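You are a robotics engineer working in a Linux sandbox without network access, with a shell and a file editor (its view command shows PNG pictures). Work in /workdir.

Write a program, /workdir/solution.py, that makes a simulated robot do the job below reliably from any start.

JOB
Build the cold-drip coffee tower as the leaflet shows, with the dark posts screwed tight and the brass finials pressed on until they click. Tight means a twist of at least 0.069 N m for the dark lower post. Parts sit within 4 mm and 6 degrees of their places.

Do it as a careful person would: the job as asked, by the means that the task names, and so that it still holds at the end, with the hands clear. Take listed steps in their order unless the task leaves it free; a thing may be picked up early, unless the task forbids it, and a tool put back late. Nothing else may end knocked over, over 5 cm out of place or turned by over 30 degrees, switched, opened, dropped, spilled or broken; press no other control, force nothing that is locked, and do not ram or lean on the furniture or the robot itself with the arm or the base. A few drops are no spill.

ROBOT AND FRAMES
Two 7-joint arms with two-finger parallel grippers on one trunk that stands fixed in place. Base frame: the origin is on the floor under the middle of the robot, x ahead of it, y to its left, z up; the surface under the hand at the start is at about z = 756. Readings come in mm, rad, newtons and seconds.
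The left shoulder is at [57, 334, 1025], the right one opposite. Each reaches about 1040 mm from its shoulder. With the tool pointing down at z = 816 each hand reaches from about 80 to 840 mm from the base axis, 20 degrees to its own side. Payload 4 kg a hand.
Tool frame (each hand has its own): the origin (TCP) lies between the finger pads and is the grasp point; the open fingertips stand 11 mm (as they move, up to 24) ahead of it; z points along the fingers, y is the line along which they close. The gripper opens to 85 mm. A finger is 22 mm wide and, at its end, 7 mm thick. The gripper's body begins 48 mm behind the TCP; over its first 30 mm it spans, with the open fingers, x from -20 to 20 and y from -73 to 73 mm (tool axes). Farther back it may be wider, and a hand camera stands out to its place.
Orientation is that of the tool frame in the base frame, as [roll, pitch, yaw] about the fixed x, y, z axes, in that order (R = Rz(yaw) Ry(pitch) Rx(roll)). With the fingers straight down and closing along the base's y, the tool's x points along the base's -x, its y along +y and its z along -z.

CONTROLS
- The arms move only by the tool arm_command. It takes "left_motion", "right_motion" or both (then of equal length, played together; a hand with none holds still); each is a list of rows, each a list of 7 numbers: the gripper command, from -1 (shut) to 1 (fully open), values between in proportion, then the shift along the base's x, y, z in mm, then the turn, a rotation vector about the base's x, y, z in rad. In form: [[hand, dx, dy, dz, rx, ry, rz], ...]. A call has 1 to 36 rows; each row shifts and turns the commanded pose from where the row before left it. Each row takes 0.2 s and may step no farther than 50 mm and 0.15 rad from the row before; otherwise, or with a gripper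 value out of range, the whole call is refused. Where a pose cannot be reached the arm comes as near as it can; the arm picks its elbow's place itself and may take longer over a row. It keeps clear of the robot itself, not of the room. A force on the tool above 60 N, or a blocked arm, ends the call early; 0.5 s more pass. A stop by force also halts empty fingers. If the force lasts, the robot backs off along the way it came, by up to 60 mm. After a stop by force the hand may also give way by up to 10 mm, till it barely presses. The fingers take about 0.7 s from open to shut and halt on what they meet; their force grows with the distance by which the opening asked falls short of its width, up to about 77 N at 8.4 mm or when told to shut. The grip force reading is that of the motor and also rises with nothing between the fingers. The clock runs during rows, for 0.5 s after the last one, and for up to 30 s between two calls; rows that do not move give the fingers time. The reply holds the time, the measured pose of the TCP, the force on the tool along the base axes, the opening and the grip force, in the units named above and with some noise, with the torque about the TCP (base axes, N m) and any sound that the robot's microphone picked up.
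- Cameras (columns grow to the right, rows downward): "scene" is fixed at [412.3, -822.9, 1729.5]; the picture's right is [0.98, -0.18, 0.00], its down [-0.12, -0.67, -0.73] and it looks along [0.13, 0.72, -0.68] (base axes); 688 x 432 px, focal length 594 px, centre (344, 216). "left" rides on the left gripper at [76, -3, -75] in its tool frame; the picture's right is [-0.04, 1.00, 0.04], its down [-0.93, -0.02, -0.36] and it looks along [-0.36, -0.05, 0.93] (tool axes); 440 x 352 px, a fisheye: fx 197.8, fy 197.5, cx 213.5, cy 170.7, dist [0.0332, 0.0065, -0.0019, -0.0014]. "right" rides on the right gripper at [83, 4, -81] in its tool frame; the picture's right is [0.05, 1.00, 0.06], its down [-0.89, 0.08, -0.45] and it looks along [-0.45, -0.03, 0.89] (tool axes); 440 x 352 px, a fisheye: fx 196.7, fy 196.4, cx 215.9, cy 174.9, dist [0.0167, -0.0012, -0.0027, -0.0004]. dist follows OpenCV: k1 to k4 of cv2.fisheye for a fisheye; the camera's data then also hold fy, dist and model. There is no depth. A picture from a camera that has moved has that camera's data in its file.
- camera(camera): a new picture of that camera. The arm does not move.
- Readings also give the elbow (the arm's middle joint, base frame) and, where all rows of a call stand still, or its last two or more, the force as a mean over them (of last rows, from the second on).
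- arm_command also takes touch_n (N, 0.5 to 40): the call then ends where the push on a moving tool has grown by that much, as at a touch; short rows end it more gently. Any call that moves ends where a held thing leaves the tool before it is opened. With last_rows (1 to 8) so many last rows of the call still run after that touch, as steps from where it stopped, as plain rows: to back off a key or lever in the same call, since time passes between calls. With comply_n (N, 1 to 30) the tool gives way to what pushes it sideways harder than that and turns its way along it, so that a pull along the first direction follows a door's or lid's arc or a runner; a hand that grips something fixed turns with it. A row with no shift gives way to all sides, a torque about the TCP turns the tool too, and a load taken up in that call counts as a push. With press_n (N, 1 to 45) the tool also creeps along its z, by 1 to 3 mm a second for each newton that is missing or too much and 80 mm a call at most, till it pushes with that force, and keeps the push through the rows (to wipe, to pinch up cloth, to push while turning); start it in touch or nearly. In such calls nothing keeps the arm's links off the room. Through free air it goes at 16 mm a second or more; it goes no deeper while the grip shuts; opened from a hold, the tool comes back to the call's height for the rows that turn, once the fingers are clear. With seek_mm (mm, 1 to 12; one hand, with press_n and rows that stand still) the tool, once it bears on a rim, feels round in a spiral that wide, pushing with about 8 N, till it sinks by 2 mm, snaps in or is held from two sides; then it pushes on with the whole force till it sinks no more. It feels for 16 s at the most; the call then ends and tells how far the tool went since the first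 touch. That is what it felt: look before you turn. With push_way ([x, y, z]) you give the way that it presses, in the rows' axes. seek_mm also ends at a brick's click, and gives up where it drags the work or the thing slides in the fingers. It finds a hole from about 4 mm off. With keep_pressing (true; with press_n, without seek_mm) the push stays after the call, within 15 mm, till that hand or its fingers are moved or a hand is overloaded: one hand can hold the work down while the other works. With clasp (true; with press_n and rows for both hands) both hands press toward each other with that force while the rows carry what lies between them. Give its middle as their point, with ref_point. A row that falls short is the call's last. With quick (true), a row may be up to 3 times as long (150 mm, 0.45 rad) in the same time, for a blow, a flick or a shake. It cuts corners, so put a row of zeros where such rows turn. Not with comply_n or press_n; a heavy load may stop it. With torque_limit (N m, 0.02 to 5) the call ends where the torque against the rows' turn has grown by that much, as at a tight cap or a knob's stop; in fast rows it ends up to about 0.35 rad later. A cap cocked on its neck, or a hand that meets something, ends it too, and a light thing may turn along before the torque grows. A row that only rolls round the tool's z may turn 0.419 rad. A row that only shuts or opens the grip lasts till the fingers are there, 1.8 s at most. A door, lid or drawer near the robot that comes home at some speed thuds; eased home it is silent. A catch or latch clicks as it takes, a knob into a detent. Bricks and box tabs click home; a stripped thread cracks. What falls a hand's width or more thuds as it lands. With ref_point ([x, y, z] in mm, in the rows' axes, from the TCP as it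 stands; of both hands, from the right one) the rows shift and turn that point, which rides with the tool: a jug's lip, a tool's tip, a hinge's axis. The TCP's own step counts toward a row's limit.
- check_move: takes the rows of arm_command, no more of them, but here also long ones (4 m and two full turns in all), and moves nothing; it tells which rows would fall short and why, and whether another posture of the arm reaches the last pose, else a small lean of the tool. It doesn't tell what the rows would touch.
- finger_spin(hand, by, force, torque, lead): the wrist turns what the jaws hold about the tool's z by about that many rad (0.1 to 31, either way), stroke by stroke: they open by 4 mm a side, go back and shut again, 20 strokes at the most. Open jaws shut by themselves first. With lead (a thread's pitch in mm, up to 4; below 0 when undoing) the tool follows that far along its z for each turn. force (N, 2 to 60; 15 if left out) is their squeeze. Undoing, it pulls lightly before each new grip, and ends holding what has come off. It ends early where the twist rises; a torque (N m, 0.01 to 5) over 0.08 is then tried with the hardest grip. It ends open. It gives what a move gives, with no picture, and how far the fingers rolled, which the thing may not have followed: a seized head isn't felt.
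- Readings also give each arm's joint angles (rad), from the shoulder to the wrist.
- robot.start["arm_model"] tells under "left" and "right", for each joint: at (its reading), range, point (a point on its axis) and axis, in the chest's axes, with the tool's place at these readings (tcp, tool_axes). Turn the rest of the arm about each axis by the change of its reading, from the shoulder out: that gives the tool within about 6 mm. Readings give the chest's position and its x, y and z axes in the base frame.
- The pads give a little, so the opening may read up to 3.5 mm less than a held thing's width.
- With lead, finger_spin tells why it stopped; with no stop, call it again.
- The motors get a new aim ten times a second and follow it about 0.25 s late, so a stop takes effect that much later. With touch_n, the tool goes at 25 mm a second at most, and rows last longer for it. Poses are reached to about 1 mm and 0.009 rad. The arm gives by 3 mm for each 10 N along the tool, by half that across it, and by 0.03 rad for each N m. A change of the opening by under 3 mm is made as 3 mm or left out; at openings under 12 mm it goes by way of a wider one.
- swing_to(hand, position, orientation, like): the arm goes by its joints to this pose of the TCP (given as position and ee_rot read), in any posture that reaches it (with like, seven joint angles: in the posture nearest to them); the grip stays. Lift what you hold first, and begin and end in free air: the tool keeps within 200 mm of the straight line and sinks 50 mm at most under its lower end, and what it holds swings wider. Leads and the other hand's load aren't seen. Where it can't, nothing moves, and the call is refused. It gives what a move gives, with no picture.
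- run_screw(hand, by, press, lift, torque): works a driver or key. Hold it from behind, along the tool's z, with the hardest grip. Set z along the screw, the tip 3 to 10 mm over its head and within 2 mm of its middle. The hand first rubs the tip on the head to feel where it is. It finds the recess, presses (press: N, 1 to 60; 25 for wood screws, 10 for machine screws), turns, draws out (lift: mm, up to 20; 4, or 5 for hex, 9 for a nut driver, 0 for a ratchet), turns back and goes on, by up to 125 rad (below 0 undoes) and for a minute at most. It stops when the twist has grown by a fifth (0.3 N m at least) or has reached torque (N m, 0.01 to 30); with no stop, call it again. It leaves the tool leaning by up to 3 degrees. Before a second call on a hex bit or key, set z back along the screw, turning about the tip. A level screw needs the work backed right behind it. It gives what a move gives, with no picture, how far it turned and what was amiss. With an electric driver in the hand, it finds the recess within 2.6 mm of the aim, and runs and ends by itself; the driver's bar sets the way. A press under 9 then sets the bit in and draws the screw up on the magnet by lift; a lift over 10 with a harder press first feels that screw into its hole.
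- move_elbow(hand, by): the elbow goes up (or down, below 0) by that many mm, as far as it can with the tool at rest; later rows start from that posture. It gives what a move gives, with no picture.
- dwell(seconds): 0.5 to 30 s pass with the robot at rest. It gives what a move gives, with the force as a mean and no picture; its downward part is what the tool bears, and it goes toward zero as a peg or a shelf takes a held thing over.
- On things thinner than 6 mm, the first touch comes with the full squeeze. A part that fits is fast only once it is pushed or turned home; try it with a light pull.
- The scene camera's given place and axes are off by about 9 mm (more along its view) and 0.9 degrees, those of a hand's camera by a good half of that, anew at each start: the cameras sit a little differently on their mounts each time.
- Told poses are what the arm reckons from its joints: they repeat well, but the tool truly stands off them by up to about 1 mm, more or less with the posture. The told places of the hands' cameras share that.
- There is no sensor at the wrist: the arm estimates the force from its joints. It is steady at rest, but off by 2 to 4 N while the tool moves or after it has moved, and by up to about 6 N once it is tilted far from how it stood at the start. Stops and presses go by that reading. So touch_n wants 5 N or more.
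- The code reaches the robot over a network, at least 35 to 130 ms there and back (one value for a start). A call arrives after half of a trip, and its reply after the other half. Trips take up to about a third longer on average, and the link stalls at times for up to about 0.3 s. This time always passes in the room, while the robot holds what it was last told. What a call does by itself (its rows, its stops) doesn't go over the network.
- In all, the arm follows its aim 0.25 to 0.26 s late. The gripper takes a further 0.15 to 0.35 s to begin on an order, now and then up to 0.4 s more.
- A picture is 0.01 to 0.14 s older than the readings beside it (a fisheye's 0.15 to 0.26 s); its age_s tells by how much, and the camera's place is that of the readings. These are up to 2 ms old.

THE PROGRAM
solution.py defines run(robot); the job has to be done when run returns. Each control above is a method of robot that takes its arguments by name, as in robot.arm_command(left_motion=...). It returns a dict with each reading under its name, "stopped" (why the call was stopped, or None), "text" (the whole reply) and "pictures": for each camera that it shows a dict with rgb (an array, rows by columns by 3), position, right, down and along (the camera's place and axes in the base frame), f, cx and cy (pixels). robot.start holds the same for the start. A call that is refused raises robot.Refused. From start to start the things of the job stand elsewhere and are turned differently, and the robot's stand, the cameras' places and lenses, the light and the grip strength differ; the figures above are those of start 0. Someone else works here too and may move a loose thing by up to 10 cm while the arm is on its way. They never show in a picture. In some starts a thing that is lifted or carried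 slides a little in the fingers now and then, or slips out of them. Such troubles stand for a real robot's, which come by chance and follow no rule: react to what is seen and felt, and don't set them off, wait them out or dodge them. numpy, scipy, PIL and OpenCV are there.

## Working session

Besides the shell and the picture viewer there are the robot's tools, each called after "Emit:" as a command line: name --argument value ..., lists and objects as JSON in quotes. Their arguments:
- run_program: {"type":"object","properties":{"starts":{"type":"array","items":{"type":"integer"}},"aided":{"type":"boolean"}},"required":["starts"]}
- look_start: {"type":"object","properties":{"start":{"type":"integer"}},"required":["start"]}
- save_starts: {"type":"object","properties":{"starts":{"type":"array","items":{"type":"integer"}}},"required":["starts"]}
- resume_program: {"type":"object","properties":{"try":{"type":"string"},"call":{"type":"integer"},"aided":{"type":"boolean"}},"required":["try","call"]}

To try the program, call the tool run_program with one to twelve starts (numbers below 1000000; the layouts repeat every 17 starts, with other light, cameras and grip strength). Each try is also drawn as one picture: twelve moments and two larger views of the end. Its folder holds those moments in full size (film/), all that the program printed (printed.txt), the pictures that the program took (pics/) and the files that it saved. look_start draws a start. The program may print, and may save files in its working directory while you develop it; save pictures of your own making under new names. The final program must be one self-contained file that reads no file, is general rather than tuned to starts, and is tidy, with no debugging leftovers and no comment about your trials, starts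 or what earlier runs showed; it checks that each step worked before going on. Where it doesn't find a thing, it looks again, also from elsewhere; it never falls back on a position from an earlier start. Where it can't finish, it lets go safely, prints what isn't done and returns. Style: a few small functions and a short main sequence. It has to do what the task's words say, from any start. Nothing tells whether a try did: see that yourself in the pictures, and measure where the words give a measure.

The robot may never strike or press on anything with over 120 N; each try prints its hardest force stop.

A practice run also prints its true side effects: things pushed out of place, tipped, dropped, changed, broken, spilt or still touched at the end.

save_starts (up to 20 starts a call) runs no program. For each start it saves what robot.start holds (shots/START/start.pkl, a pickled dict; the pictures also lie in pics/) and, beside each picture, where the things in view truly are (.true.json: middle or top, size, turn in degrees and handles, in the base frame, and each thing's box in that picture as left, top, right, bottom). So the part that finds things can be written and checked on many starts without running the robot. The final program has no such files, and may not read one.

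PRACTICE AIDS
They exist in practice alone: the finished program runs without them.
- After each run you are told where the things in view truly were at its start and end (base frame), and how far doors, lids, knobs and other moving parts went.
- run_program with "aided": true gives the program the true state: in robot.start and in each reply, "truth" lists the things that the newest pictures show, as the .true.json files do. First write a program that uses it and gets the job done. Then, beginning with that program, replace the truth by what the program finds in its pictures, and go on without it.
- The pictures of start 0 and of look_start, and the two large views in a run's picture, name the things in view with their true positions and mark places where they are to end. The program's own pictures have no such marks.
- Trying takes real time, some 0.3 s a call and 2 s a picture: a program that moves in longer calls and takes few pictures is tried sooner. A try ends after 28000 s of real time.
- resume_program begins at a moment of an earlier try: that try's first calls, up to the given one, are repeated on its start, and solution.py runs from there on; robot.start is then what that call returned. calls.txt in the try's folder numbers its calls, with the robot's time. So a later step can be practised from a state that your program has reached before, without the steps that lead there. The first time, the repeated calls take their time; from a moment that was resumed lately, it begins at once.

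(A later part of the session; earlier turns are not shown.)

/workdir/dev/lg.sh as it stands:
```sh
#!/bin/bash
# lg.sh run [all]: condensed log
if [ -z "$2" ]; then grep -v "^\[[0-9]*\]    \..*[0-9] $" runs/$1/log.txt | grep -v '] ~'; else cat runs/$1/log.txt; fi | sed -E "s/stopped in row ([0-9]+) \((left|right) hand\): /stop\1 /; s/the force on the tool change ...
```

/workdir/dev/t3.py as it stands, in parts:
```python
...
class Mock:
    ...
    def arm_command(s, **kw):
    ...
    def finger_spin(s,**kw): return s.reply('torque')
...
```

```bash
cd /workdir && for s in 0 9; do echo "#### $s"; dev/lg.sh 015_start$s | grep -v -E "TOUCH|\] seen|finger [lr] \{by: 0.3|cpu" | sed -E 's/fingers rolled: //; s/stopped: the twist at the wrist rose to the torque asked for/TORQ/; s/ F \[[^]]*\]//; s/\[ /[/g' | cut -c1-130 | tr '\n' '|' ; echo; done
```

```text
#### 0
[49] found pale post [602.6 -51. 834.1] 0.0 0.48 T[1.4 1. 0.2]|[56] == dark post right 0.19 tilt 15.0 [541.8 -53.5 767.8] [573.1 70.5 794. ]|[61] load [-0.7 0.1 0.7] [-0. 0.6 -0.3] 0.41 T[0.9 -0.3 0.2]|[64] load [0.8 0.3 -1.3] [-0. -0.5 -0.3] 0.45 T[1.2 -0.2 0.4]|[64] seat [-1. 0.1 -0. ] -0.03 0.74 T[1.2 0.2 0.2]|[66] gap [0.1 0.4 0.4]|[75] tower [-0.6 -0.4 -0. ] -0.23 0.7 T[1. 0.6 0.2]|[75] placed [-0.1 0.1 1.4] [-0.3 0.2] 1.46 0.57 T[0.8 0.8 -0. ]|[79] . finger r {by: 31} t287 [572.3 70.5 903.7] w 25.7 0.1 [15.533, strokes: 6]|[80] . finger r {by: 31} t365 [572.2 70.5 902.7] w 25.7 0.0 [13.806, strokes: 7, TORQ]|[91] tower [-0.2 -0.1 -0. ] 0.03 0.69 T[1.2 0.7 0.2]|[91] placed [-0. 0.1 1.2] [-0.2 0.2] 1.27 0.54 T[1. 0.8 0.2]|[98] == dark post left 0.24 tilt 15.0 [534.6 -127.4 767.8] [547.9 180.5 794. ]|[103] load [0.8 0.6 -0.1] [0.1 0.4 0.8] 0.36 T[0. -0.6 0.2]|[106] load [0.7 -0.1 -1.6] [-0. -0.9 -0.5] 0.47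 T[-0.5 0.2 -0.3]t1|[106] seat [0.8 0.6 0. ] 0.01 0.73 T[0.3 0.1 0.2]|[108] gap [0. 0.8 0.3]|[116] tower [0.6 0.5 -0. ] 0.01 0.65 T[0.5 0.2 0.2]|[116] placed [-0. 0.6 0.1] [-0.2 -0.4] 1.09 0.54 T[0.5 1. -0. ]|[120] . finger l {by: 31} t550 [548.4 181.8 902.4] w 25.7 0.0 [16.057, strokes: 6]|[121] . finger l {by: 31} t628 [548.2 181.7 900.5] w 25.7 0.1 [13.247, strokes: 7, TORQ]|[132] tower [-0.2 -0.1 -0. ] 0.04 0.67 T[0.7 0.2 0.2]|[132] placed [0. 0.2 -0.2] [-0.2 -0.4] 0.67 0.55 T[0.7 0.7 0.2]|[138] == dark post left 0.25 tilt 15.0 [536. -166.5 767.8] [656. 146.8 794. ]|[143] load [0.8 0.3 -0.8] [0. 0.1 0.4] 0.5 T?|[146] load [0.5 0.1 -0.5] [0. -0. 0.4] 0.49 T?|[146] seat [0.1 -0.3 0. ] 0.01 0.72 T[0.6 0.5 0.2]|[148] gap [0.6 0.4 0.5]|[156] tower [-0. 0.1 -0. ] 0.07 0.66 T[0.8 0.2 0.2]|[156] placed [0.6 0. -0.2] [-0.2 0.1] 0.81 0.62 T?|[160] . finger l {by: 31} t805 [657.2 146.9 901. ] w 25.7 0.0 [15.533, strokes: 6]|[161] . finger l {by: 31} t884 [656.9 146.6 900.3] w 25.7 0.0 [14.155, strokes: 7, TORQ]|[172] tower [0. -0.3 -0. ] -0.19 0.66 T[0.7 0.4 0.2]|[172] placed [0.4 0.1 -1.1] [-0.1 0.2] 1.39 0.62 T?|[178] == carafe left 0.27 tilt 0.0 [465.8 267.9 767.8] [592.3 132.6 789.3]|[183] load [0.7 0.5 -1.6] [-0. -0.4 -0. ] 0.57 T[0.4 0.1 0.2]|[186] load [-0.1 0.1 -0.4] [-0. -0.3 -0. ] 0.55 T[0.4 -0.6 0.5]|[186] seat [0.5 0.3 0. ] -0.06 0.65 T[0.2 0.1 0.2]|[188] gap [0.4 0.1 0.5]|[196] tower [0.1 0. 0. ] -0.14 0.65 T[0.6 0.4 0.2]|[196] placed [0.5 -0.5 0.8] [-0.1 -0. ] 1.16 0.74 T[0.6 -0.6 0.7]|[203] == funnel right 1.23 tilt 15.0 [760.4 -85.1 767.8] [592.7 132.3 859.1]|[208] load [0.4 0.1 -0.8] [0. 1.1 -0. ] 0.56 T[0.3 0.3 0.2]|[211] load [0.7 0. -0.6] [0. 0. -0.] 0.45 T[1.1 0.2 0.1]|[211] seat [-0.7 -0.2 -0. ] 0.03 0.65 T[1.3 0.6 0.2]|[213] gap [0.9 0.3 0.2]|[221] tower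 [-0.5 -0.2 0. ] -0.03 0.62 T[1.1 0.7 0.2]|[221] placed [0.3 -0. 1. ] [-1.2 -0.3] 1.55 0.71 T[1.8 1. -0.1]|[228] tower [0.5 0.4 -0. ] 0.13 0.67 T[0.6 0.2 0.2]|[234] == shelf left 0.31 tilt 0.0 [643.8 337.6 779.7] [592.6 133. 901. ]|[239] load [-0.1 0.6 -0.5] [-0.2 -0.2 0. ] 0.54 T[0.3 -1.4 0.3]|[242] load [-0.6 0.4 3.5] [0.1 -0.5 2.8] 0.55 T[-0. -1.8 -5.4]t1|[242] SLID T[0.3 -1.2 -1.9]t1|[242] seat [0.3 0.4 0. ] -0.0 0.73 T[0.3 -0.2 0.2]|[244] gap [0.4 0.2 -0.4]|[252] tower [0.2 -0.5 -0. ] 0.1 0.58 T[0.4 0.7 0.2]|[252] placed [0.2 -0.2 0. ] [-0.1 0.2] 0.46 0.6 T[0.2 -0.5 -0. ]|[258] == chamber left 0.62 tilt 30.0 [708.3 202.7 767.8] [592.9 132.4 892.6]|[263] load [0.5 0.2 0.1] [0. 1. 0.7] 0.54 T[-0.1 0.1 0.2]|[266] load [-0.3 0.1 -0. ] [0. -1.1 0.5] 0.57 T[0.5 -0.5 -0.7]|[266] seat [-0.2 -0.7 0. ] 0.02 0.68 T[0.6 1.4 0.2]|[268] gap [-0.7 -0.1 0.7]|[277] tower [-0.6 -0.5 0. ] 0.0 0.57 T[1. 1.2 0.2]|[277] placed [-0.6 -1. 0.4] [-1. 0.3] 2.03 0.62 T[-0.2 0.1 0.4]|[284] == filter right 2.4 tilt 30.0 [768.9 -18.4 767.8] [591.9 131.3 896.8]|[289] load [-0.5 0. 1. ] [-0. 0.1 -0.5] 0.44 T[0.9 0.1 0.2]|[292] load [-0.6 0.1 -0.1] [-0. -0.2 -0.3] 0.4 T[1.2 0. 0.2]|[292] seat [-0.4 -0.1 -0. ] -0.02 0.68 T[1.4 1.3 0.2]|[295] gap [0.6 0.3 0.3]|[303] tower [-0.4 0.2 0. ] 0.02 0.57 T[1.4 1. 0.2]|[303] placed [0.9 -0.6 0.6] [-1.6 -0.6] 2.63 0.7 T[1.5 0.4 0.2]|[310] == pale post left 0.2 tilt 15.0 [603.1 -50.4 767.8] [547.6 180.7 910.5]|[315] load [0.6 0.4 -0.5] [-0.1 -0.1 -0.8] 0.48 T[0.3 0. 0.2]|[318] load [0.5 0.2 -1.2] [-0. -0.1 -0.1] 0.5 T[0.4 0.2 0.4]|[318] seat [0.5 0.1 0. ] 0.02 0.7 T[0.9 0.8 0.2]|[320] gap [0.6 0.7 0.6]|[328] tower [0.4 0.4 0. ] -0.45 0.64 T[1. 0.5 0.2]|[328] placed [0. 0.1 0.8] [0. -0.] 0.8 0.61 T[0.6 -0.5 0.5]|[335] == pale post right 0.41 tilt 30.0 [629.6 -172.2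 767.8] [571.6 70.6 910.5]|[337] SETBACK it is not where it was|[345] tower [-0.2 -0.6 0. ] 0.21 0.6 T[1.3 1.1 0.2]|[357] == pale post right 0.42 tilt 30.0 [624.6 -118.3 767.8] [571.6 69.9 910.5]|[362] load [1.7 0.1 -2.3] [0. -0.2 1. ] 0.43 T[0.8 -0.2 0.2]|[365] load [0.2 -0.2 -0.3] [0. -0. 0.3] 0.45 T[0.9 0.3 0.4]|[365] seat [-1. 0.3 -0. ] -0.08 0.66 T[2.2 0.8 0.2]|[367] gap [-0.3 -0. 0.4]|[375] tower [0.1 0.3 0. ] 0.32 0.6 T[1.2 0.8 0.2]|[375] placed [0.2 0. 1.8] [-0.5 -0.2] 1.99 0.55 T[1. -0.1 0.5]|[382] == pale post left 0.44 tilt 30.0 [630.2 -172. 767.8] [656.1 146.3 910.5]|[387] load [1.4 0.5 -1.4] [0. -0.1 1. ] 0.44 T[-0. -0.4 0.2]|[390] load [0.6 -0.1 -1. ] [-0. -0.1 -0.2] 0.46 T[0.6 -0.4 0.4]t1|[390] seat [0.6 0.6 0. ] 0.02 0.72 T[0.6 0.3 0.2]|[392] gap [0.2 -0.2 0.5]|[400] tower [0.4 0.3 0. ] -0.22 0.67 T[0.8 0.6 0.2]|[400] placed [0.2 0.2 0.3] [-0.3 -0. ] 0.64 0.63 T[0.4 0.7 0.5]|[406] == shelf left 0.41 tilt 0.0 [458.3 418.5 779.7] [592.5 132.7 1024.8]|[411] load [0.5 0.7 -0.3] [-0.1 0.2 0.9] 0.53 T[-0.5 -0.5 0.3]|[414] load [-0. 0.2 -0.1] [-0. -0.3 -0.5] 0.54 T[1.5 -0.3 0.5]|[414] seat [-0.4 0.9 0. ] -0.0 0.62 T[1.1 -0.3 0.2]|[416] gap [0.2 0.3 0.4]|[424] tower [0.5 -0.1 0. ] -0.08 0.59 T[0.3 0.7 0.1]|[424] placed [0.2 -0.1 0.4] [-0. 0.1] 0.64 0.62 T[1. 0.4 0.1]|[431] == finial right 2.98 tilt 30.0 [637.8 -213.8 767.8] [572.7 70.4 1038. ]|[436] load [0.5 -0.2 -0.3] [0. -0.4 0.2] 0.35 T?|[439] load [0.7 -0. -1.1] [-0. -2.5 -0.1] 0.34 T?|[439] seat [-1.1 -0.8 -0. ] 0.07 0.61 T[1.4 1.4 0.1]|[441] gap [-0.2 0.6 -1.6]|[449] tower [-0.6 -0.4 0. ] -0.21 0.57 T[0.9 1.1 0.1]|[449] placed [-0.2 0.3 -0.7] [-3.5 0.8] 1.44 0.51 T?|[455] . l 15r g0 {press_n: 42} t1579 [571.8 73.8 1066.1] w 20.8 76.7 [heard: snap]|[463] tower [0.1 1. 0. ] 0.74 0.6 T[0.8 0.1 0.1]|[463] placed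 [-0.1 -0.8 -0.4] [1.6 0.5] 1.2 0.62 T?|[470] == finial right 3.0 tilt 30.0 [683.9 -143.8 767.8] [547.9 181.4 1038. ]|[475] load [0.6 -0.1 -0.6] [0. 0.7 0.1] 0.38 T[0.4 0.4 1.2]|[478] load [-0.1 0.1 -0.9] [0. 1.9 0.1] 0.36 T[1.2 0.8 0.9]|[478] seat [-0.6 -0.2 0. ] -0.02 0.59 T[1.5 0.3 0.1]|[480] gap [0.5 0.3 -2. ]|[488] tower [-0.5 -0.1 0. ] -0.53 0.58 T[1.3 0.2 0.1]|[488] placed [-0. 0.3 -1.5] [-1.7 1.3] 1.94 0.49 T[1.1 0.3 -1. ]|[494] . l 15r g0 {press_n: 42} t1667 [548.8 180.4 1065.7] w 20.8 76.6 [heard: snap]|[502] tower [0.5 0.4 0. ] 0.29 0.6 T[0.8 -0.2 0.1]|[502] placed [0.5 0.1 -0.4] [-2.2 2. ] 1.16 0.52 T[0.8 0. 0.6]|[509] == finial right 3.17 tilt 30.0 [828.4 -139.4 767.8] [656.6 147.4 1038. ]|[514] load [0.1 -0.1 0.5] [0. -0.8 0.1] 0.36 T[1.2 -0.4 0.2]|[517] load [-0. 0.2 -0.3] [-0. 2.7 -0.2] 0.36 T[0.8 0.7 0.4]|[517] seat [-1. -0.4 -0. ] 0.03 0.64 T[1.8 0.3 0.1]|[519] gap [0.6 -0.1 -1.6]|[527] tower [-0.5 -0.5 0. ] -0.15 0.57 T[1.3 0.3 0.1]|[527] placed [0.6 0.2 -1.9] [0.3 -0.5] 2.12 0.44 T[0.9 0.2 -1. ]|[533] . l 15r g0 {press_n: 42} t1757 [653.2 143. 1065.3] w 20.8 76.5 [heard: snap]|[535] . l 7r g33 t1761 [650.5 144.2 1074.6] w 31.7 0.0 [stop7 the held thing left the tool; the commanded pose is now the measured|[541] tower [0.1 0.2 0. ] 0.11 0.65 T[1.2 0.2 0. ]|[541] placed [0.5 -0.5 0.3] [-0.8 0.8] 0.9 0.58 T[0.4 -1.2 -0.4]|[547] == globe left 0.29 tilt 15.0 [645.7 499.1 767.8] [592.2 133.1 1018.1]|[552] load [0.9 0.4 -1.3] [0. 0.1 0.5] 0.56 T[0. 0.4 0.2]|[555] load [-0.1 -0.1 0.1] [0. -0.1 0.1] 0.61 T[0.4 -0.5 -0. ]|[555] seat [-0. 0. -0.] -0.01 0.65 T[1.2 0.2 0. ]|[557] gap [0.7 -0. -0.6]|[565] tower [-0. 0. 0.] -0.07 0.61 T[1.2 0.1 0. ]|[565] placed [0.5 -0.2 0.8] [-0.4 0.4] 1.27 0.59 T[0.9 -0.1 -1.1]|[571] == lid left 1.06 tilt 15.0 [668.9 -65.6 767.8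] [592.4 133. 1104.2]|[576] load [-0.1 0.4 0.1] [-0. 0.6 -0.1] 0.52 T[0.1 -0.3 0.2]|[579] load [0.4 0. 0. ] [-0. -0.2 -0. ] 0.57 T[-0.3 -0.3 0.2]|[579] seat [0.7 -0.2 0. ] 0.03 0.7 T[0.6 0.4 0. ]|[581] gap [0.1 0.3 -0. ]|[589] tower [0.2 -0.1 -0. ] -0.03 0.64 T[1. 0.2 0. ]|[589] placed [0.4 -0.1 -1. ] [-0. 0.2] 1.21 0.66 T[0.4 0.1 -0.1]|
#### 9
[50] found chamber [839. -64.1 799.7] 41.3 0.54 T[-1. -0.9 1.3]t41|[57] == dark post right 0.19 tilt 15.0 [520.6 -184.6 769.3] [588.2 -2.8 794.5]|[62] load [-0.4 0.2 0.6] [0. 0.5 0.1] 0.46 T[-0.4 -0.7 -0.3]|[65] load [1. 0. -0.8] [0. -0.2 0.1] 0.44 T[-0.7 0.2 -0.4]|[65] seat [1.5 -0.1 -0. ] -0.04 0.74 T[-1.2 -0.1 -0.3]|[67] gap [-0.4 -0.3 0.1]|[76] tower [1.1 -0.4 -0. ] -0.43 0.7 T[-0.7 0.2 -0.3]|[76] placed [0. -0.3 0.1] [0.3 -0.1] 0.69 0.6 T[0.1 -1. -0.5]|[80] . finger r {by: 31} t292 [588.7 -4. 898.3] w 25.2 0.2 [15.533, strokes: 6]|[81] . finger r {by: 31} t358 [589. -5.1 896.6] w 25.2 0.0 [11.903, strokes: 6, TORQ]|[92] tower [5.7 -0.7 -0. ] -7.84 0.69 T[-0.4 -0.1 -0.3]|[92] placed [-0. -0.3 -0.8] [0.1 0. ] 0.95 0.6 T[-0.1 -0.3 -0.5]|[99] == dark post left 0.2 tilt 15.0 [530.8 -130.1 769.3] [593. 109.2 794.5]|[104] load [-0.3 0.4 0. ] [-0. 0.3 -0.5] 0.41 T[0.6 -1. -0.3]|[107] load [0.6 0.5 -0.1] [-0.1 -0.1 -0.8] 0.44 T[0.8 -0.1 0.1]|[107] seat [-0.8 0. 0. ] 0.08 0.73 T[0.3 -0.2 -0.3]|[109] gap [-0.7 0.4 0.3]|[117] tower [-0.9 0.6 0. ] 0.07 0.65 T[0.5 -0.7 -0.3]|[117] placed [-0. 0. 1.1] [-0.2 -0.4] 1.3 0.45 T[1. 0.3 -0.5]|[121] . finger l {by: 31} t542 [591.5 109.6 898.5] w 25.2 0.1 [15.882, strokes: 6]|[122] . finger l {by: 31} t609 [591.7 109.8 897.6] w 25.2 0.0 [11.921, strokes: 6, TORQ]|[134] tower [1. -1. -0.] -2.89 0.19 T[-27.5 -6.8 -0.3]|[134] placed [-0.2 0.5 0.3] [0.4 -0.2] 1.07 0.49 T[-0.1 -0.5 0.4]|[141] == dark post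 right 0.26 tilt 15.0 [523.1 -253.2 769.3] [646.1 12.9 793.6]|[146] load [0.6 0.4 -0.6] [0. 0.2 0.4] 0.5 T?|[149] load [0.5 0.1 -0.4] [-0.1 -0.2 -0.9] 0.44 T?|[149] seat [1.3 -0.1 0. ] 0.04 0.69 T[-0.4 -0.7 0.6]|[151] gap [0.2 -0.3 1.1]|[159] tower [1.2 -0.5 0. ] 0.02 0.65 T[-0.4 -0.3 0.6]|[159] placed [0.5 -0.3 0.5] [0. -0.] 0.75 0.61 T?|[164] . finger l {by: 31} t800 [646.2 12.3 897.2] w 25.2 0.0 [15.359, strokes: 6]|[165] . finger l {by: 31} t877 [647. 12.4 896.8] w 25.2 0.1 [12.584, strokes: 7, TORQ]|[176] tower [-2.5 1.1 0. ] -1.65 0.21 T?|[176] placed [-1. 1.9 -0.2] [1.4 3.1] 6.05 0.27 T[-3.9 2.8 -0.2]|[182] == carafe left 0.36 tilt 0.0 [510.1 198.9 769.3] [613.5 67.4 789.6]|[187] load [0.7 0.3 -1.7] [-0. -0.1 -0. ] 0.58 T[0.4 -0.4 -0.3]|[190] load [0.8 -0.1 -0.5] [0. -0.6 0. ] 0.58 T[1.1 -0.5 -0.9]|[190] seat [0.4 -0.5 0. ] -0.01 0.39 T[0.2 0.1 0.1]|[192] gap [0. -0. 0.8]|[200] tower [0.1 0. 0. ] 3.2 0.39 T[0.4 -0.4 0. ]|[200] placed [0.1 -0.5 1.7] [-0. 0.1] 1.87 0.7 T[0.4 -1.4 0.3]|[207] revisit chamber [-0.6 -0.2 0.4] 0.52 T[-0.4 -0.7 0.8]t41|[207] == funnel right 2.26 tilt 30.0 [805.2 -147.1 769.3] [613.7 67.1 856.8]|[212] load [0.8 0.3 -0.9] [0. 2. 0.1] 0.62 T[-0.5 0. -0.3]|[215] load [-0.3 -0.1 -0.7] [-0. -0.2 -0.1] 0.59 T[-0.9 0.3 -0.2]|[215] seat [0.5 -0. 0. ] 0.17 0.43 T[-0.1 -0.4 0. ]|[217] gap [0.4 0.5 0.6]|[225] tower [0.9 -0.1 -0. ] 1.65 0.62 T[-0.4 -0.3 0. ]|[225] placed [-0.5 0.8 0.2] [-0.5 -0.8] 1.25 0.72 T[-0.5 1. 0.2]|[232] tower [-0.9 0.2 0. ] 0.27 0.62 T[0.5 -0.5 0. ]|[238] == shelf left 0.37 tilt 0.0 [688.9 243.1 780.7] [613.6 67.5 897.2]|[243] load [-1. -0.3 -0.3] [0.1 -0.1 -1.3] 0.49 T[0.4 1.7 -0.7]|[246] load [0. 0.3 -0.1] [0. -0.2 0.1] 0.49 T[1.8 0.4 -0.4]|[246] seat [-0.2 0.1 -0. ] 0.01 0.64 T[0.6 -0.6 0. ]|[248] gap [-0.8 -0.1 0.5]|[257]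 tower [0.1 0.2 0. ] 0.39 0.53 T[0.3 -0.7 0. ]|[257] placed [-0. 0. 0.7] [0.1 -0.2] 0.94 0.57 T[0.3 -0.7 -0.2]|[264] revisit chamber [0.1 -0. 0.6] 0.53 T[-0.4 -0.5 0. ]t41|[264] == chamber right 1.34 tilt 75.0 [812. -66.2 770.5] [613.7 67.7 889.2]|[269] load [0.6 -0.2 -1.2] [0. -0.9 0.4] 0.52 T[-1.1 0.4 -0.9]t41|[272] load [0.1 0.3 -0.6] [-0. -0.4 -0. ] 0.64 T[-0.8 -0.7 -0.8]|[272] seat [-0.4 1.2 0. ] 0.0 0.62 T[0.7 -1.9 0. ]|[274] gap [0.1 -0.8 1.4]|[283] tower [0.5 -0.2 0. ] -0.3 0.55 T[-0.2 -0.5 -0. ]|[283] placed [-0.3 -0.7 1. ] [-1.5 0. ] 2.33 0.62 T[-1.2 0.5 0.8]|[289] == filter right 2.23 tilt 15.0 [661.7 -155.4 769.3] [614. 67.1 893.2]|[294] load [1.7 0.2 -1.9] [-0.1 0.3 -0.8] 0.55 T[-0.7 0.3 -0.3]|[297] load [1. 0.2 -1.2] [-0. -0.5 -0.5] 0.49 T[-0.7 -0.5 -0.6]|[297] seat [0.2 0.8 0. ] -0.0 0.63 T[-0.4 -1.4 -0. ]|[300] gap [-0.2 0.4 0.7]|[308] tower [-0.1 0.6 0. ] -0.65 0.59 T[-0. -1.1 -0. ]|[308] placed [0.4 0.5 0.7] [-0.1 -0.4] 1.11 0.68 T[0.1 0.3 0.8]|[314] == pale post right 0.21 tilt 15.0 [591.1 -238.8 769.3] [551. 70. 906.3]|[319] load [-0.6 -0. 0.8] [0.2 0.5 1.8] 0.48 T[-0.4 0.1 -0.3]t1|[322] load [0.1 0.1 -0. ] [-0. 0. -0.4] 0.51 T[-0. -0.3 -0.5]t1|[322] seat [0.3 -0.2 0. ] 0.0 0.66 T[-0.3 -0.9 -0. ]|[324] gap [0.3 -0.9 1.1]|[333] tower [-0.1 0.1 0. ] 0.59 0.64 T[0.1 -1.2 -0. ]|[333] placed [0.2 -0.6 0.9] [-0.1 -0.2] 1.22 0.61 T[0.2 -1.4 0.6]|[340] == pale post left 0.42 tilt 30.0 [604. -131.8 769.3] [646.7 122.2 906.4]|[345] load [1.7 0.5 -2.1] [0. -0.2 1.3] 0.49 T[0.5 -1.2 -0.3]|[348] load [1.2 -0.1 -0.3] [-0. 0.2 -0.3] 0.41 T[1.4 0.4 -0.9]|[348] seat [-0.5 -0.1 0. ] 0.02 0.61 T[0.6 -1.1 -0. ]|[350] gap [-0.6 -0.5 0.9]|[358] tower [-0.9 -0. 0. ] 0.12 0.6 T[0.9 -1.2 -0. ]|[358] placed [0.8 -1.2 1.9] [0.2 0. ] 2.58 0.6 T[1.3 -1.2 0.6]|[365] == pale post right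 0.41 tilt 30.0 [621.4 -182.5 769.3] [643.7 13. 906.4]|[370] load [1.5 0.1 -1.7] [0. -0.1 0.7] 0.47 T[-0.3 0.1 -0.3]|[373] load [1. 0.1 -0.3] [-0. 0.1 -0. ] 0.47 T[0. 0.2 0.1]|[373] seat [1.6 -0.2 0. ] 0.04 0.69 T[-0.6 -1. -0. ]|[375] gap [-0.5 0.4 29.1]|[376] . r 3r g10 {press_n: 10, seek_mm: 4} t1397 [642.7 9.6 1011. ] w 17.2 83.3 [went: [0.3, 0.3, -26.5], stop3 it sank and bears |[376] sought [-0.1 -0.5 0.9]|[385] tower [1.2 -0.3 0. ] -0.24 0.61 T[-0.3 -0.9 -0. ]|[385] placed [0.3 -1.1 0.3] [-0.1 -0.1] 1.29 0.59 T[-0.7 -1.5 0.6]|[392] tower [-1.1 0.3 0. ] 0.16 0.61 T[0.8 -1.2 -0. ]|[398] == shelf left 0.49 tilt 0.0 [525.1 348.9 780.7] [613.5 67.6 1016.5]|[403] load [-0.3 -0.4 -0.6] [0.2 0.2 -0.7] 0.49 T[-0.1 0.5 -0.7]|[406] load [-0.4 0.3 -0.1] [0.1 -0.5 0.3] 0.53 T[1.6 -0.3 -0.3]t1|[406] seat [-0.5 0.1 0. ] -0.01 0.68 T[1.3 -1.3 -0. ]|[408] gap [-0.5 -0.1 0.8]|[416] tower [0.4 0.1 0. ] 0.55 0.48 T[0.4 -1.4 -0.1]|[416] placed [0.1 0. 1. ] [0.1 -0.1] 1.16 0.56 T[0.1 -0.7 0.5]|[423] == finial right 3.49 tilt 30.0 [658.7 -245.7 769.3] [550.6 68.6 1029.1]|[428] load [0.3 0.1 -0.3] [-0. 1.5 -0. ] 0.39 T?|[431] load [0.2 -0.1 -1.4] [0. 0.9 0.2] 0.3 T?|[431] seat [1.1 0.5 0. ] -0.02 0.52 T[-0.7 -1.8 -0.1]|[433] gap [-0.4 -0.1 -2.3]|[442] tower [1. -0.6 0. ] -0.92 0.57 T[-0.6 -0.8 -0.1]|[442] placed [-0.2 -0.3 -1.7] [1.8 2.2] 2.23 0.56 T?|[448] tower [-0.1 0.2 0. ] 0.16 0.59 T[-0.5 -1. -0.1]|[448] placed [0. -0.1 0.9] [2.3 2.8] 1.58 0.58 T?|[454] == finial right 3.49 tilt 30.0 [713.9 -219.1 769.3] [645.1 12. 1029.2]|[459] load [0.3 0.1 -1.7] [-0. 2.5 -0. ] 0.38 T[-0.2 0.6 -0.3]|[462] load [-2. -0. 2.2] [0. -8.6 -0. ] 0.3 T[-0.7 -0. -0.5]|[462] SLID T[-0.3 0.7 2.4]|[462] seat [0.3 0.2 0. ] 0.02 0.64 T[-0.8 -1.2 -0.2]|[464] gap [0.6 0.2 4.7]|[465] . r 3r g13 {press_n: 10, seek_mm: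 4} t1592 [641.3 0.1 1057.1] w 20.0 83.5 [went: [-0.8, -5.4, -8.1], stop3 it sank and bears|[465] sought [0.1 -5.3 -3.3]|[473] tower [-0. -0. 0.] 0.2 0.61 T[-0.5 -1. -0.2]|[473] placed [0.5 0.1 -1.6] [-5. 1.8] 2.56 0.56 T[-0.2 -1. -1.2]|[479] . l 15r g0 {press_n: 42} t1628 [644.1 15.5 1056.4] w 20.0 83.7 [heard: snap, stops so far: 1, stop15 the arm was blocked; th|[480] . l 1r g33 t1629 [645.3 15. 1055.4] w 32.8 0.0 [stops so far: 1]|[481] . l 7r g33 t1631 [645.3 14.8 1095.3] w 32.8 0.0 [stops so far: 1]|[482] . l 15r g33 t1634 [609.1 70.5 1095.5] w 32.8 0.0 [stops so far: 1]|[484] . l 16r g33 t1638 [609.4 70.5 1095.3] w 32.8 0.1 [stops so far: 1]|[486] . l 16r g33 t1642 [608.7 71. 1095.7] w 32.8 0.1 [stops so far: 1]|[487] tower [-1.1 0.2 0. ] -0.21 0.57 T[0.6 -1.2 -0.2]|[487] placed [0.4 -0.4 0.2] [-0.1 3.5] 1.22 0.54 T[0.8 -1.2 0.3]|[488] . l 21r g33 t1648 [340.9 540.2 1180.9] w 32.8 0.0 [stops so far: 1]|[489] . r 22r g33 t1653 [704.6 -120.2 991.9] w 33.6 0.0 [stops so far: 1]|[491] . r 16r g33 t1657 [704.9 -120.2 992.2] w 33.6 0.1 [stops so far: 1]|[493] . r 16r g33 t1661 [704.5 -120.2 990.1] w 33.6 0.0 [stops so far: 1]|[494] == finial right 3.52 tilt 30.0 [726.5 -111.9 769.3] [646.8 121.3 1029.2]|[495] . r 19r g33 t1666 [724. -117.8 822.7] w 33.6 0.0 [stops so far: 1]|[497] . r 7r g33 {touch_n: 8} t1668 [723.9 -119.2 797.2] w 33.6 0.0 [stops so far: 1]|[498] . r 1r g13 t1670 [724.3 -118.8 797.4] w 20.0 83.4 [stops so far: 1]|[499] load [0.2 0.1 -0.1] [-0. 1.6 -0.1] 0.36 T[-0.6 -0.7 -0.3]|[500] . r 11r g13 t1673 [723.8 -118.3 962.1] w 20.0 83.4 [stops so far: 1]|[501] . r 17r g13 t1677 [641.9 117.3 1078.7] w 20.0 83.6 [stops so far: 1]|[502] load [-0.2 0. -0. ] [-0. -0.6 -0. ] 0.34 T[-0.3 -0.6 -0.6]|[502] seat [1.3 -0.5 0. ] -0.0 0.62 T[-0.7 -0.7 -0.2]|[503] . r 3r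 g13 t1678 [642.8 116.5 1067.7] w 20.0 84.0 [stops so far: 1]|[504] gap [0.1 0.3 -2.1]|[505] . r 1r g33 t1683 [642.7 116.7 1056.1] w 33.6 0.3 [stops so far: 1]|[506] . r 7r g33 t1684 [642. 116.2 1096. ] w 33.6 0.1 [stops so far: 1]|[507] . move_e r {by: 150} t1686 [642.7 116.3 1096.6] w 33.6 0.0 [stops so far: 1]|[508] . r 18r g33 t1690 [603.2 60.5 1097.6] w 33.6 0.1 [stops so far: 1]|[510] . r 16r g33 t1694 [602.8 60.7 1097.7] w 33.6 0.0 [stops so far: 1]|[512] . r 16r g33 t1698 [602.7 60.3 1098.1] w 33.6 0.1 [stops so far: 1]|[513] tower [1. -0.3 0. ] 0.01 0.6 T[-0.4 -0.9 -0.2]|[513] placed [0.9 0.9 -3.1] [-0.8 1.6] 3.65 0.5 T[0.2 -0. -2.2]|[514] . r 3r g33 t1700 [603.6 59.9 1095.1] w 33.6 0.0 [stops so far: 1]|[516] . r 16r g33 t1704 [603.5 59.8 1094.7] w 33.6 0.1 [stops so far: 1]|[518] . r 16r g33 t1708 [603.2 60.5 1095.9] w 33.6 0.1 [stops so far: 1]|[519] tower [0. -0.1 0. ] -0.1 0.62 T[-0.4 -0.8 -0.2]|[519] placed [0.1 0.6 -0. ] [3.2 -1. ] 1.41 0.51 T[-0.5 -0.4 0.3]|[520] . r 25r g33 t1714 [341.3 -540. 1180.3] w 33.6 0.2 [stops so far: 1]|[521] . l 18r g33 t1719 [712.2 389.6 957.2] w 32.8 0.0 [stops so far: 1]|[523] . l 16r g33 t1722 [711.9 390. 955.8] w 32.8 0.0 [stops so far: 1]|[525] . l 16r g33 t1726 [711.9 389.8 955.9] w 32.8 0.0 [stops so far: 1]|[526] == globe left 0.33 tilt 15.0 [710.5 397.1 769.3] [614.8 67.2 1010.1]|[527] . l 25r g63 t1732 [708. 399.1 888.6] w 63.6 0.1 [stops so far: 1]|[529] . l 7r g63 {touch_n: 8} t1734 [707.7 398.3 864. ] w 63.6 0.0 [stops so far: 1]|[530] . l 1r g43 t1736 [707.6 398.2 864. ] w 51.2 81.7 [stops so far: 1]|[531] load [1. 0.3 -1.3] [0. 0.3 0.2] 0.56 T[0.4 -0.2 -0.3]|[532] . l 11r g43 t1739 [707.4 398.4 1029.4] w 51.2 81.6 [stops so far: 1]|[533] . l 19r g43 t1744 [612.3 68.4 1136.8] w 51.2 81.8 [stops so far: 1]|[534]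 load [0.1 -0. -0.3] [0. -0.3 0.1] 0.59 T[1. -0.2 -1.1]|[534] seat [-1.1 0.2 0. ] 0.03 0.66 T[0.7 -1. -0.2]|[535] . l 3r g43 t1745 [611.3 68.3 1125.9] w 51.2 81.8 [stops so far: 1]|[536] gap [1.1 -0.1 -0.2]|[537] . l 1r g64 t1751 [611.9 68.5 1104.6] w 64.4 0.1 [stops so far: 1]|[538] . l 7r g64 t1753 [611.3 68.6 1139.5] w 64.4 0.0 [stops so far: 1]|[539] . l 17r g64 t1757 [608.9 69.8 1145.4] w 64.4 0.1 [stops so far: 1]|[541] . l 16r g64 t1761 [608.3 70. 1145.5] w 64.4 0.0 [stops so far: 1]|[543] . l 16r g64 t1764 [608.5 69.8 1145.4] w 64.4 0.1 [stops so far: 1]|[544] tower [-0.8 0.2 0. ] -0.15 0.57 T[0.4 -1. -0.3]|[544] placed [0.9 -0. 1. ] [-0.5 0.1] 1.61 0.56 T[1. -0.4 -1.1]|[545] . l 21r g64 t1770 [340.7 538.9 1179.7] w 64.4 0.0 [stops so far: 1]|[546] . r 20r g33 t1775 [717.3 -262.3 960.4] w 33.6 0.0 [stops so far: 1]|[548] . r 16r g33 t1779 [717.3 -264. 960.3] w 33.6 0.1 [stops so far: 1]|[550] . r 16r g33 t1783 [717.2 -264.3 960.7] w 33.6 0.1 [stops so far: 1]|[551] == lid right 1.53 tilt 30.0 [742.9 -278.2 769.3] [614.5 67.4 1092.9]|[552] . r 19r g30 t1787 [739.7 -284.3 834.3] w 29.6 0.1 [stops so far: 1]|[554] . r 7r g30 {touch_n: 8} t1790 [740.4 -284. 809. ] w 29.6 0.1 [stops so far: 1]|[555] . r 1r g10 t1792 [740.1 -284. 809.2] w 16.8 83.8 [stops so far: 1]|[556] load [0.1 -0. -0.9] [0. 1.8 0.1] 0.52 T[-0.4 -0.7 -0.3]|[557] . r 11r g10 t1795 [739.7 -283.8 974.1] w 16.8 83.7 [stops so far: 1]|[558] . r 20r g10 t1799 [609.3 62.7 1156.8] w 16.8 83.9 [stops so far: 1]|[559] load [-0.7 0.1 0.7] [0. 0.8 0.2] 0.52 T[-0.5 -0.8 0.1]|[559] seat [1.8 0.6 0. ] -0.04 0.62 T[-1.4 -1.6 -0.3]|[560] . r 3r g10 t1801 [611.4 64. 1145.4] w 16.8 83.2 [stops so far: 1]|[561] gap [0.5 -0.1 0.1]|[562] . r 1r g30 t1805 [611.6 63.8 1132.9] w 30.0 0.1 [stops so far: 1]|[563] . r 7r g30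 t1807 [610.9 63.6 1163. ] w 30.0 0.1 [stops so far: 1]|[564] . r 17r g30 t1812 [596.3 54.9 1165.9] w 30.0 0.1 [stops so far: 1]|[566] . r 16r g30 t1816 [596.5 54.4 1166.6] w 30.0 0.1 [stops so far: 1]|[568] . r 16r g30 t1819 [596.5 55.2 1166. ] w 30.0 0.0 [stops so far: 1]|[569] tower [1.8 0.2 0. ] -0.02 0.59 T[-1.4 -1.2 -0.3]|[569] placed [0.4 0.3 -0.1] [0.4 0.2] 0.54 0.68 T[-0.3 0.4 0.1]|[570] . r 1r g43 t1822 [596.5 55.2 1165.8] w 43.2 0.1 [stops so far: 1]|[571] . r 2r g43 t1823 [596.5 55.2 1165.8] w 43.2 0.0 [stops so far: 1]|[572] . r 24r g43 t1828 [340.7 -541.6 1179.2] w 43.2 0.0 [stops so far: 1]|
```

View /workdir/runs/015_start9/film.png

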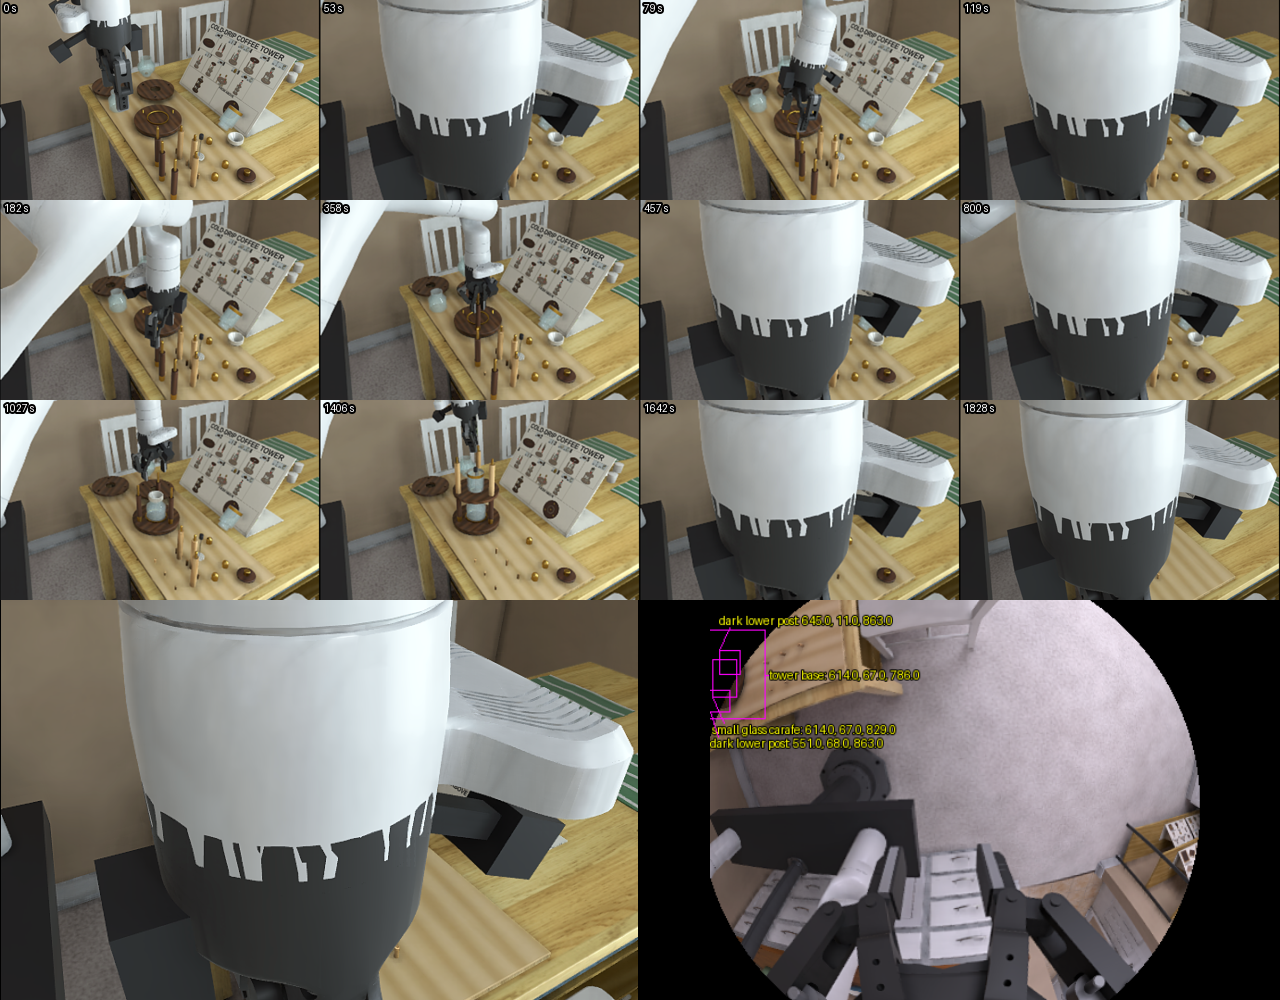

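```bash
cd /workdir && grep -E "finger . \{'by': 0.3" runs/015_start9/log.txt runs/015_start12/log.txt -h | sed -E "s/ +/ /g; s/stopped: the twist.*/TORQ/; s/F \[[^]]*\]//; s/w [0-9.]+ [0-9.]+ q3 [-0-9.]+//" | cut -c1-120; grep -h "tower" runs/015_start12/log.txt | cut -c1-100; for r in 012 013 014; do echo "## $r"; head -c 1800 runs/${r}_start15/printed.txt; done
```

```text
[95] tower [-0.3  0.3  0. ] -0.28 0.73 T[ 0.7 -0.1  0.2]
[112] tower [2.6 1.  0. ] -5.44 0.3 T[ 9.1 -7.2  0.2]
[137] tower [ 0.6 -0.8 -0. ] -0.43 0.33 T[ 8.4 -6.4  0.2]
## 012
['time: 334.8', 'fingers rolled: 12.793', 'strokes: 7', 'stopped: the twist at the wrist rose to the torque asked for']
[(-1.381, -0.09), (-1.419, -0.07), (-1.457, -0.08), (-1.492, -0.06), (-1.524, -0.06), (-1.557, 0.04), (-1.585, 0.4), (-1.616, 0.33), (-1.651, 0.32)] [1.6, 0.7, 0.2] [479.0, 195.0, 788.0] -82.0
[(-1.687, 0.32), (-1.725, 0.16), (-1.761, 0.19), (-1.801, 0.1), (-1.838, 0.11), (-1.869, 0.0), (-1.909, -0.04), (-1.946, -0.1), (-1.981, -0.12)] [0.6, 0.4, 0.0] [479.0, 195.0, 788.0] -82.0
[(-2.014, 0.04), (-2.044, 0.17), (-2.079, 0.22), (-2.116, 0.26), (-2.147, 0.24), (-2.187, 0.12), (-2.224, 0.22), (-2.26, 0.14), (-2.293, 0.12)] [-4.6, -3.1, 1.5] [473.0, 202.0, 788.0] -91.0
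[(-2.335, 0.17), (-2.368, 0.12), (-2.403, 0.07), (-2.436, 0.08), (-2.47, 0.12), (-2.505, 0.08), (-2.534, 0.29), (-2.576, 0.12), (-2.606, 0.38)] [-3.5, -0.6, 1.4] [477.0, 223.0, 788.0] -109.0
[(-2.639, 0.41), (-2.676, 0.22), (-2.705, 0.36), (-2.749, 0.09), (-2.777, 0.19), (-2.815, 0.18), (-2.852, 0.17), (-2.889, 0.12), (-2.927, 0.12)] [-1.1, -1.3, 1.2] [479.0, 229.0, 788.0] -114.0
## 013
{'by': 31, 'force': 20, 'torque': 0.035} ['time: 334.8', 'fingers rolled: 12.793', 'strokes: 7', 'stopped: the twist at the wrist rose to '] [479.0, 195.0] -82.0 31.0
{'by': 0.3, 'force': 40, 'torque': 0.035} ['time: 347.8', 'fingers rolled: 0.105', 'strokes: 2', 'stopped: the twist at the wrist rose to '] [479.0, 195.0] -82.0 18.0
{'by': 0.3, 'force': 40, 'torque': 0.06} ['time: 360.1', 'fingers rolled: 0.017', 'strokes: 2', 'stopped: the twist at the wrist rose to '] [479.0, 195.0] -82.0 19.0
{'by': 0.3, 'force': 40, 'torque': 0.08} ['time: 372.4', 'fingers rolled: 0.017', 'strokes: 2', 'stopped: the twist at the wrist rose to '] [479.0, 195.0] -83.0 17.0
{'by': 0.3, 'force': 40, 'torque': 0.1} ['time: 385.3', 'fingers rolled: 0.017', 'strokes: 2', 'stopped: the twist at the wrist rose to '] [479.0, 195.0] -83.0 18.0
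{'by': 0.3, 'force': 40, 'torque': 0.12} ['time: 397.9', 'fingers rolled: 0.035', 'strokes: 2', 'stopped: the twist at the wrist rose to '] [479.0, 195.0] -83.0 18.0
{'by': 0.3, 'force': 40, 'torque': 0.14} ['time: 410.8', 'fingers rolled: 0.122', 'strokes: 2', 'stopped: the twist at the wrist rose to '] [479.0, 195.0] -83.0 19.0
{'by': 0.3, 'force': 40, 'torque': 0.17} ['time: 423.4', 'fingers rolled: 0.035', 'strokes: 2', 'stopped: the twist at the wrist rose to '] [478.0, 195.0] -83.0 17.0
{'by': 0.3, 'force': 40, 'torque': 0.2} ['time: 436.1', 'fingers rolled: 0.105', 'strokes: 2', 'stopped: the twist at the wrist rose to '] [478.0, 195.0] -83.0 19.0
{'by': 0.3, 'force': 40, 'torque': 0.25} ['time: 441.6', 'fingers rolled: 0.297', 'strokes: 1'] [478.0, 195.0] -83.0 17.0
{'by': 0.3, 'force': 40, 'torque': 0.3} ['time: 454.0', 'fingers rolled: 0.017', 'strokes: 2', 'stopped: the twist at the wrist rose to '] [477.0, 196.0] -85.0 15.0
## 014
{'by': 31, 'force': 20, 'torque': 0.05, 'lead': 1} ['time: 335.8', 'fingers rolled: 13.247', 'strokes: 7', 'stopped: the twist at the wrist rose to '] [479.0, 195.0] -82.0 26.0
{'by': 0.3, 'force': 60, 'torque': 0.12, 'lead': 1} ['time: 349.1', 'fingers rolled: 0.017', 'strokes: 2', 'stopped: the twist at the wrist rose to '] [479.0, 195.0] -82.0 18.0
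{'by': 0.3, 'force': 60, 'torque': 0.12, 'lead': 1} ['time: 362.3', 'fingers rolled: 0.017', 'strokes: 2', 'stopped: the twist at the wrist rose to '] [479.0, 195.0] -82.0 19.0
{'by': 0.3, 'force': 60, 'torque': 0.1, 'lead': 1} ['time: 375.2', 'fingers rolled: 0.035', 'strokes: 2', 'stopped: the twist at the wrist rose to '] [479.0, 195.0] -82.0 18.0
[-0.09, -0.17, -0.21, -0.14, -0.18] -82.0 22.0
[-0.14, -0.12, -0.13, -0.14] -82.0 26.0
[-0.21, -0.21, -0.15, -0.21] -82.0 30.0
[-0.21, -0.24, -0.15, -0.08] -82.0 34.0
[-0.05, -0.03, -0.03, -0.1] -82.0 38.0
[-0.04, -0.09, -0.01, -0.07] -82.0 42.0
[0.199, 0.475, -0.084, 1.403, 0.04, 1.251, 0.026] [248.9, 296.7, 1398.8] [539.2, 204.9, 995.9]
time: 409.0
left_position: [539.6, 204.9, 996.1]
left_ee_rot: [-3.141, -0.014, -0.312]
left_force: [1.0, 0.7, -1.5]
left_torque: [-0.14, 0.24, -0.11]
left_width: 42.0
left_gripper_force: 0.1
left_joint angles: [0.199, 0.476, -0.084, 1.4, 0.04, 1.253, 0.026]
left_elbow: [248.9, 296.7, 1398.8]
left hand out of reach, approached as far as the arm can: row 1
right_position: [340.5, -539.3, 1180.5]
right_ee_rot: [3.137, 0.0, -0.002]
right_force: [0.5, 0.3, 0.2]
right_torque: [0.13, -0.02, 0.06]
right_width: 85.2
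right_gripper_force: 0.0
right_joint angles: [-0.419, 0.086, 0.253, 1.34, -0.017, 1.716, 0.667]
right_elbow: [92.0, -349.9, 1444.0]
chest position: [0.0, -0.2, 1024.7]
chest axes: [[1.0, 0.0, 0.0], [0.0, 1.0, 0.0], [0.0, 0.0, 1.0]]
```

```bash
cd /workdir && grep -E "finger" runs/015_start9/log.txt runs/015_start12/log.txt -h | sed -E "s/ +/ /g; s/'stopped: the twist.*/TORQ/; s/F \[[^]]*\]//; s/w [0-9.]+ [0-9.]+ q3 [-0-9.]+//; s/fingers rolled//" | cut -c1-120 | head -21; sed -n 76,80p runs/015_start9/calls.txt
```

```text
[80] . finger r {'by': 31} t292 [588.7 -4. 898.3]   [': 15.533', 'strokes: 6']
[81] . finger r {'by': 31} t358 [589. -5.1 896.6]   [': 11.903', 'strokes: 6', TORQ
[82] . finger r {'by': 0.3} t372 [589.1 -5.6 896.7]   [': 0.105', 'strokes: 2', TORQ
[83] . finger r {'by': 0.3} t385 [587.9 -6.1 896.5]   [': 0.017', 'strokes: 2', TORQ
[84] . finger r {'by': 0.3} t398 [586.6 -5.6 896.9]   [': 0.035', 'strokes: 2', TORQ
[121] . finger l {'by': 31} t542 [591.5 109.6 898.5]   [': 15.882', 'strokes: 6']
[122] . finger l {'by': 31} t609 [591.7 109.8 897.6]   [': 11.921', 'strokes: 6', TORQ
[123] . finger l {'by': 0.3} t622 [592. 110.1 897.8]   [': 0.035', 'strokes: 2', TORQ
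[124] . finger l {'by': 0.3} t635 [593.1 109.7 897.8]   [': 0.035', 'strokes: 2', TORQ
[125] . finger l {'by': 0.3} t648 [592.8 109.3 898. ]   [': 0.122', 'strokes: 2', TORQ
[164] . finger l {'by': 31} t800 [646.2 12.3 897.2]   [': 15.359', 'strokes: 6']
[165] . finger l {'by': 31} t877 [647. 12.4 896.8]   [': 12.584', 'strokes: 7', TORQ
[166] . finger l {'by': 0.3} t890 [646.2 12.5 897.1]   [': 0.122', 'strokes: 2', TORQ
[167] . finger l {'by': 0.3} t904 [645.1 11.8 897.2]   [': 0.122', 'strokes: 2', TORQ
[168] . finger l {'by': 0.3} t917 [644.6 11.3 897.3]   [': 0.122', 'strokes: 2', TORQ
[99] . finger r {'by': 31} t334 [592.7 40.4 909.5]   [': 15.359', 'strokes: 6']
[100] . finger r {'by': 31} t394 [591.1 39.5 908.7]   [': 12.566', 'strokes: 5']
[101] . finger r {'by': 31} t417 [592.6 40.2 908.6]   [': 0.541', 'strokes: 2', TORQ
[102] . finger r {'by': 0.3} t431 [592.1 40.6 908.6]   [': 0.035', 'strokes: 2', TORQ
[103] . finger r {'by': 0.3} t444 [590.4 41.9 909.2]   [': 0.035', 'strokes: 2', TORQ
[104] . finger r {'by': 0.3} t457 [589.6 41.9 909.4]   [': 0.035', 'strokes: 2', TORQ
76 220.7 s camera
77 225.6 s arm_command
78 227.8 s arm_command
79 229.7 s arm_command
80 291.7 s finger_spin
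```

```bash
cd /workdir && cat > solution.py <<'E'
import numpy as np
def show(tag, r):
    T = r['truth']; b = [t for t in T if t['name'] == 'tower base'][0]
    p = min([t for t in T if t['name'] == 'dark lower post'], key=lambda t: np.hypot(*(np.array(t['centre'][:2]) - r['left_position'][:2])))
    print(tag, b['centre'][:2], b['yaw'], 'post', p['yaw'], 'q7', round(np.degrees(r['left_joint angles'][6]), 1), r['left_position'], r['left_force'], r['left_torque'][2], (r['stopped'] or '')[:30], round(r['time']))
def run(robot):
    show('spin', robot.finger_spin(hand='left', by=31, force=20, torque=0.035, lead=1))
    g = 9 / 42.5 - 1
    show('grip', robot.arm_command(left_motion=[[g, 0, 0, 0, 0, 0, 0]]))
    for k in range(3):
        show('press', robot.arm_command(left_motion=[[g, 0, 0, 0, 0, 0, 0]] * 6 + [[g, 0, 0, 0, 0, 0, -0.0175]] * 30, press_n=20, torque_limit=0.15))
    show('open', robot.arm_command(left_motion=[[-0.3, 0, 0, 0, 0, 0, 0]]))
    show('grip', robot.arm_command(left_motion=[[g, 0, 0, 0, 0, 0, 0]]))
    for k in range(2):
        show('plain', robot.arm_command(left_motion=[[g, 0, 0, 0, 0, 0, -0.009]] * 20, torque_limit=0.12))
        robot.arm_command(left_motion=[[-0.3, 0, 0, 0, 0, 0, 0]]); robot.arm_command(left_motion=[[g, 0, 0, 0, 0, 0, 0]])
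    for k in range(5):
        show('free', robot.arm_command(left_motion=[[g, 0, 0, 0, 0, 0, -0.0175]] * 2))
E
```

```text
(no output)
```

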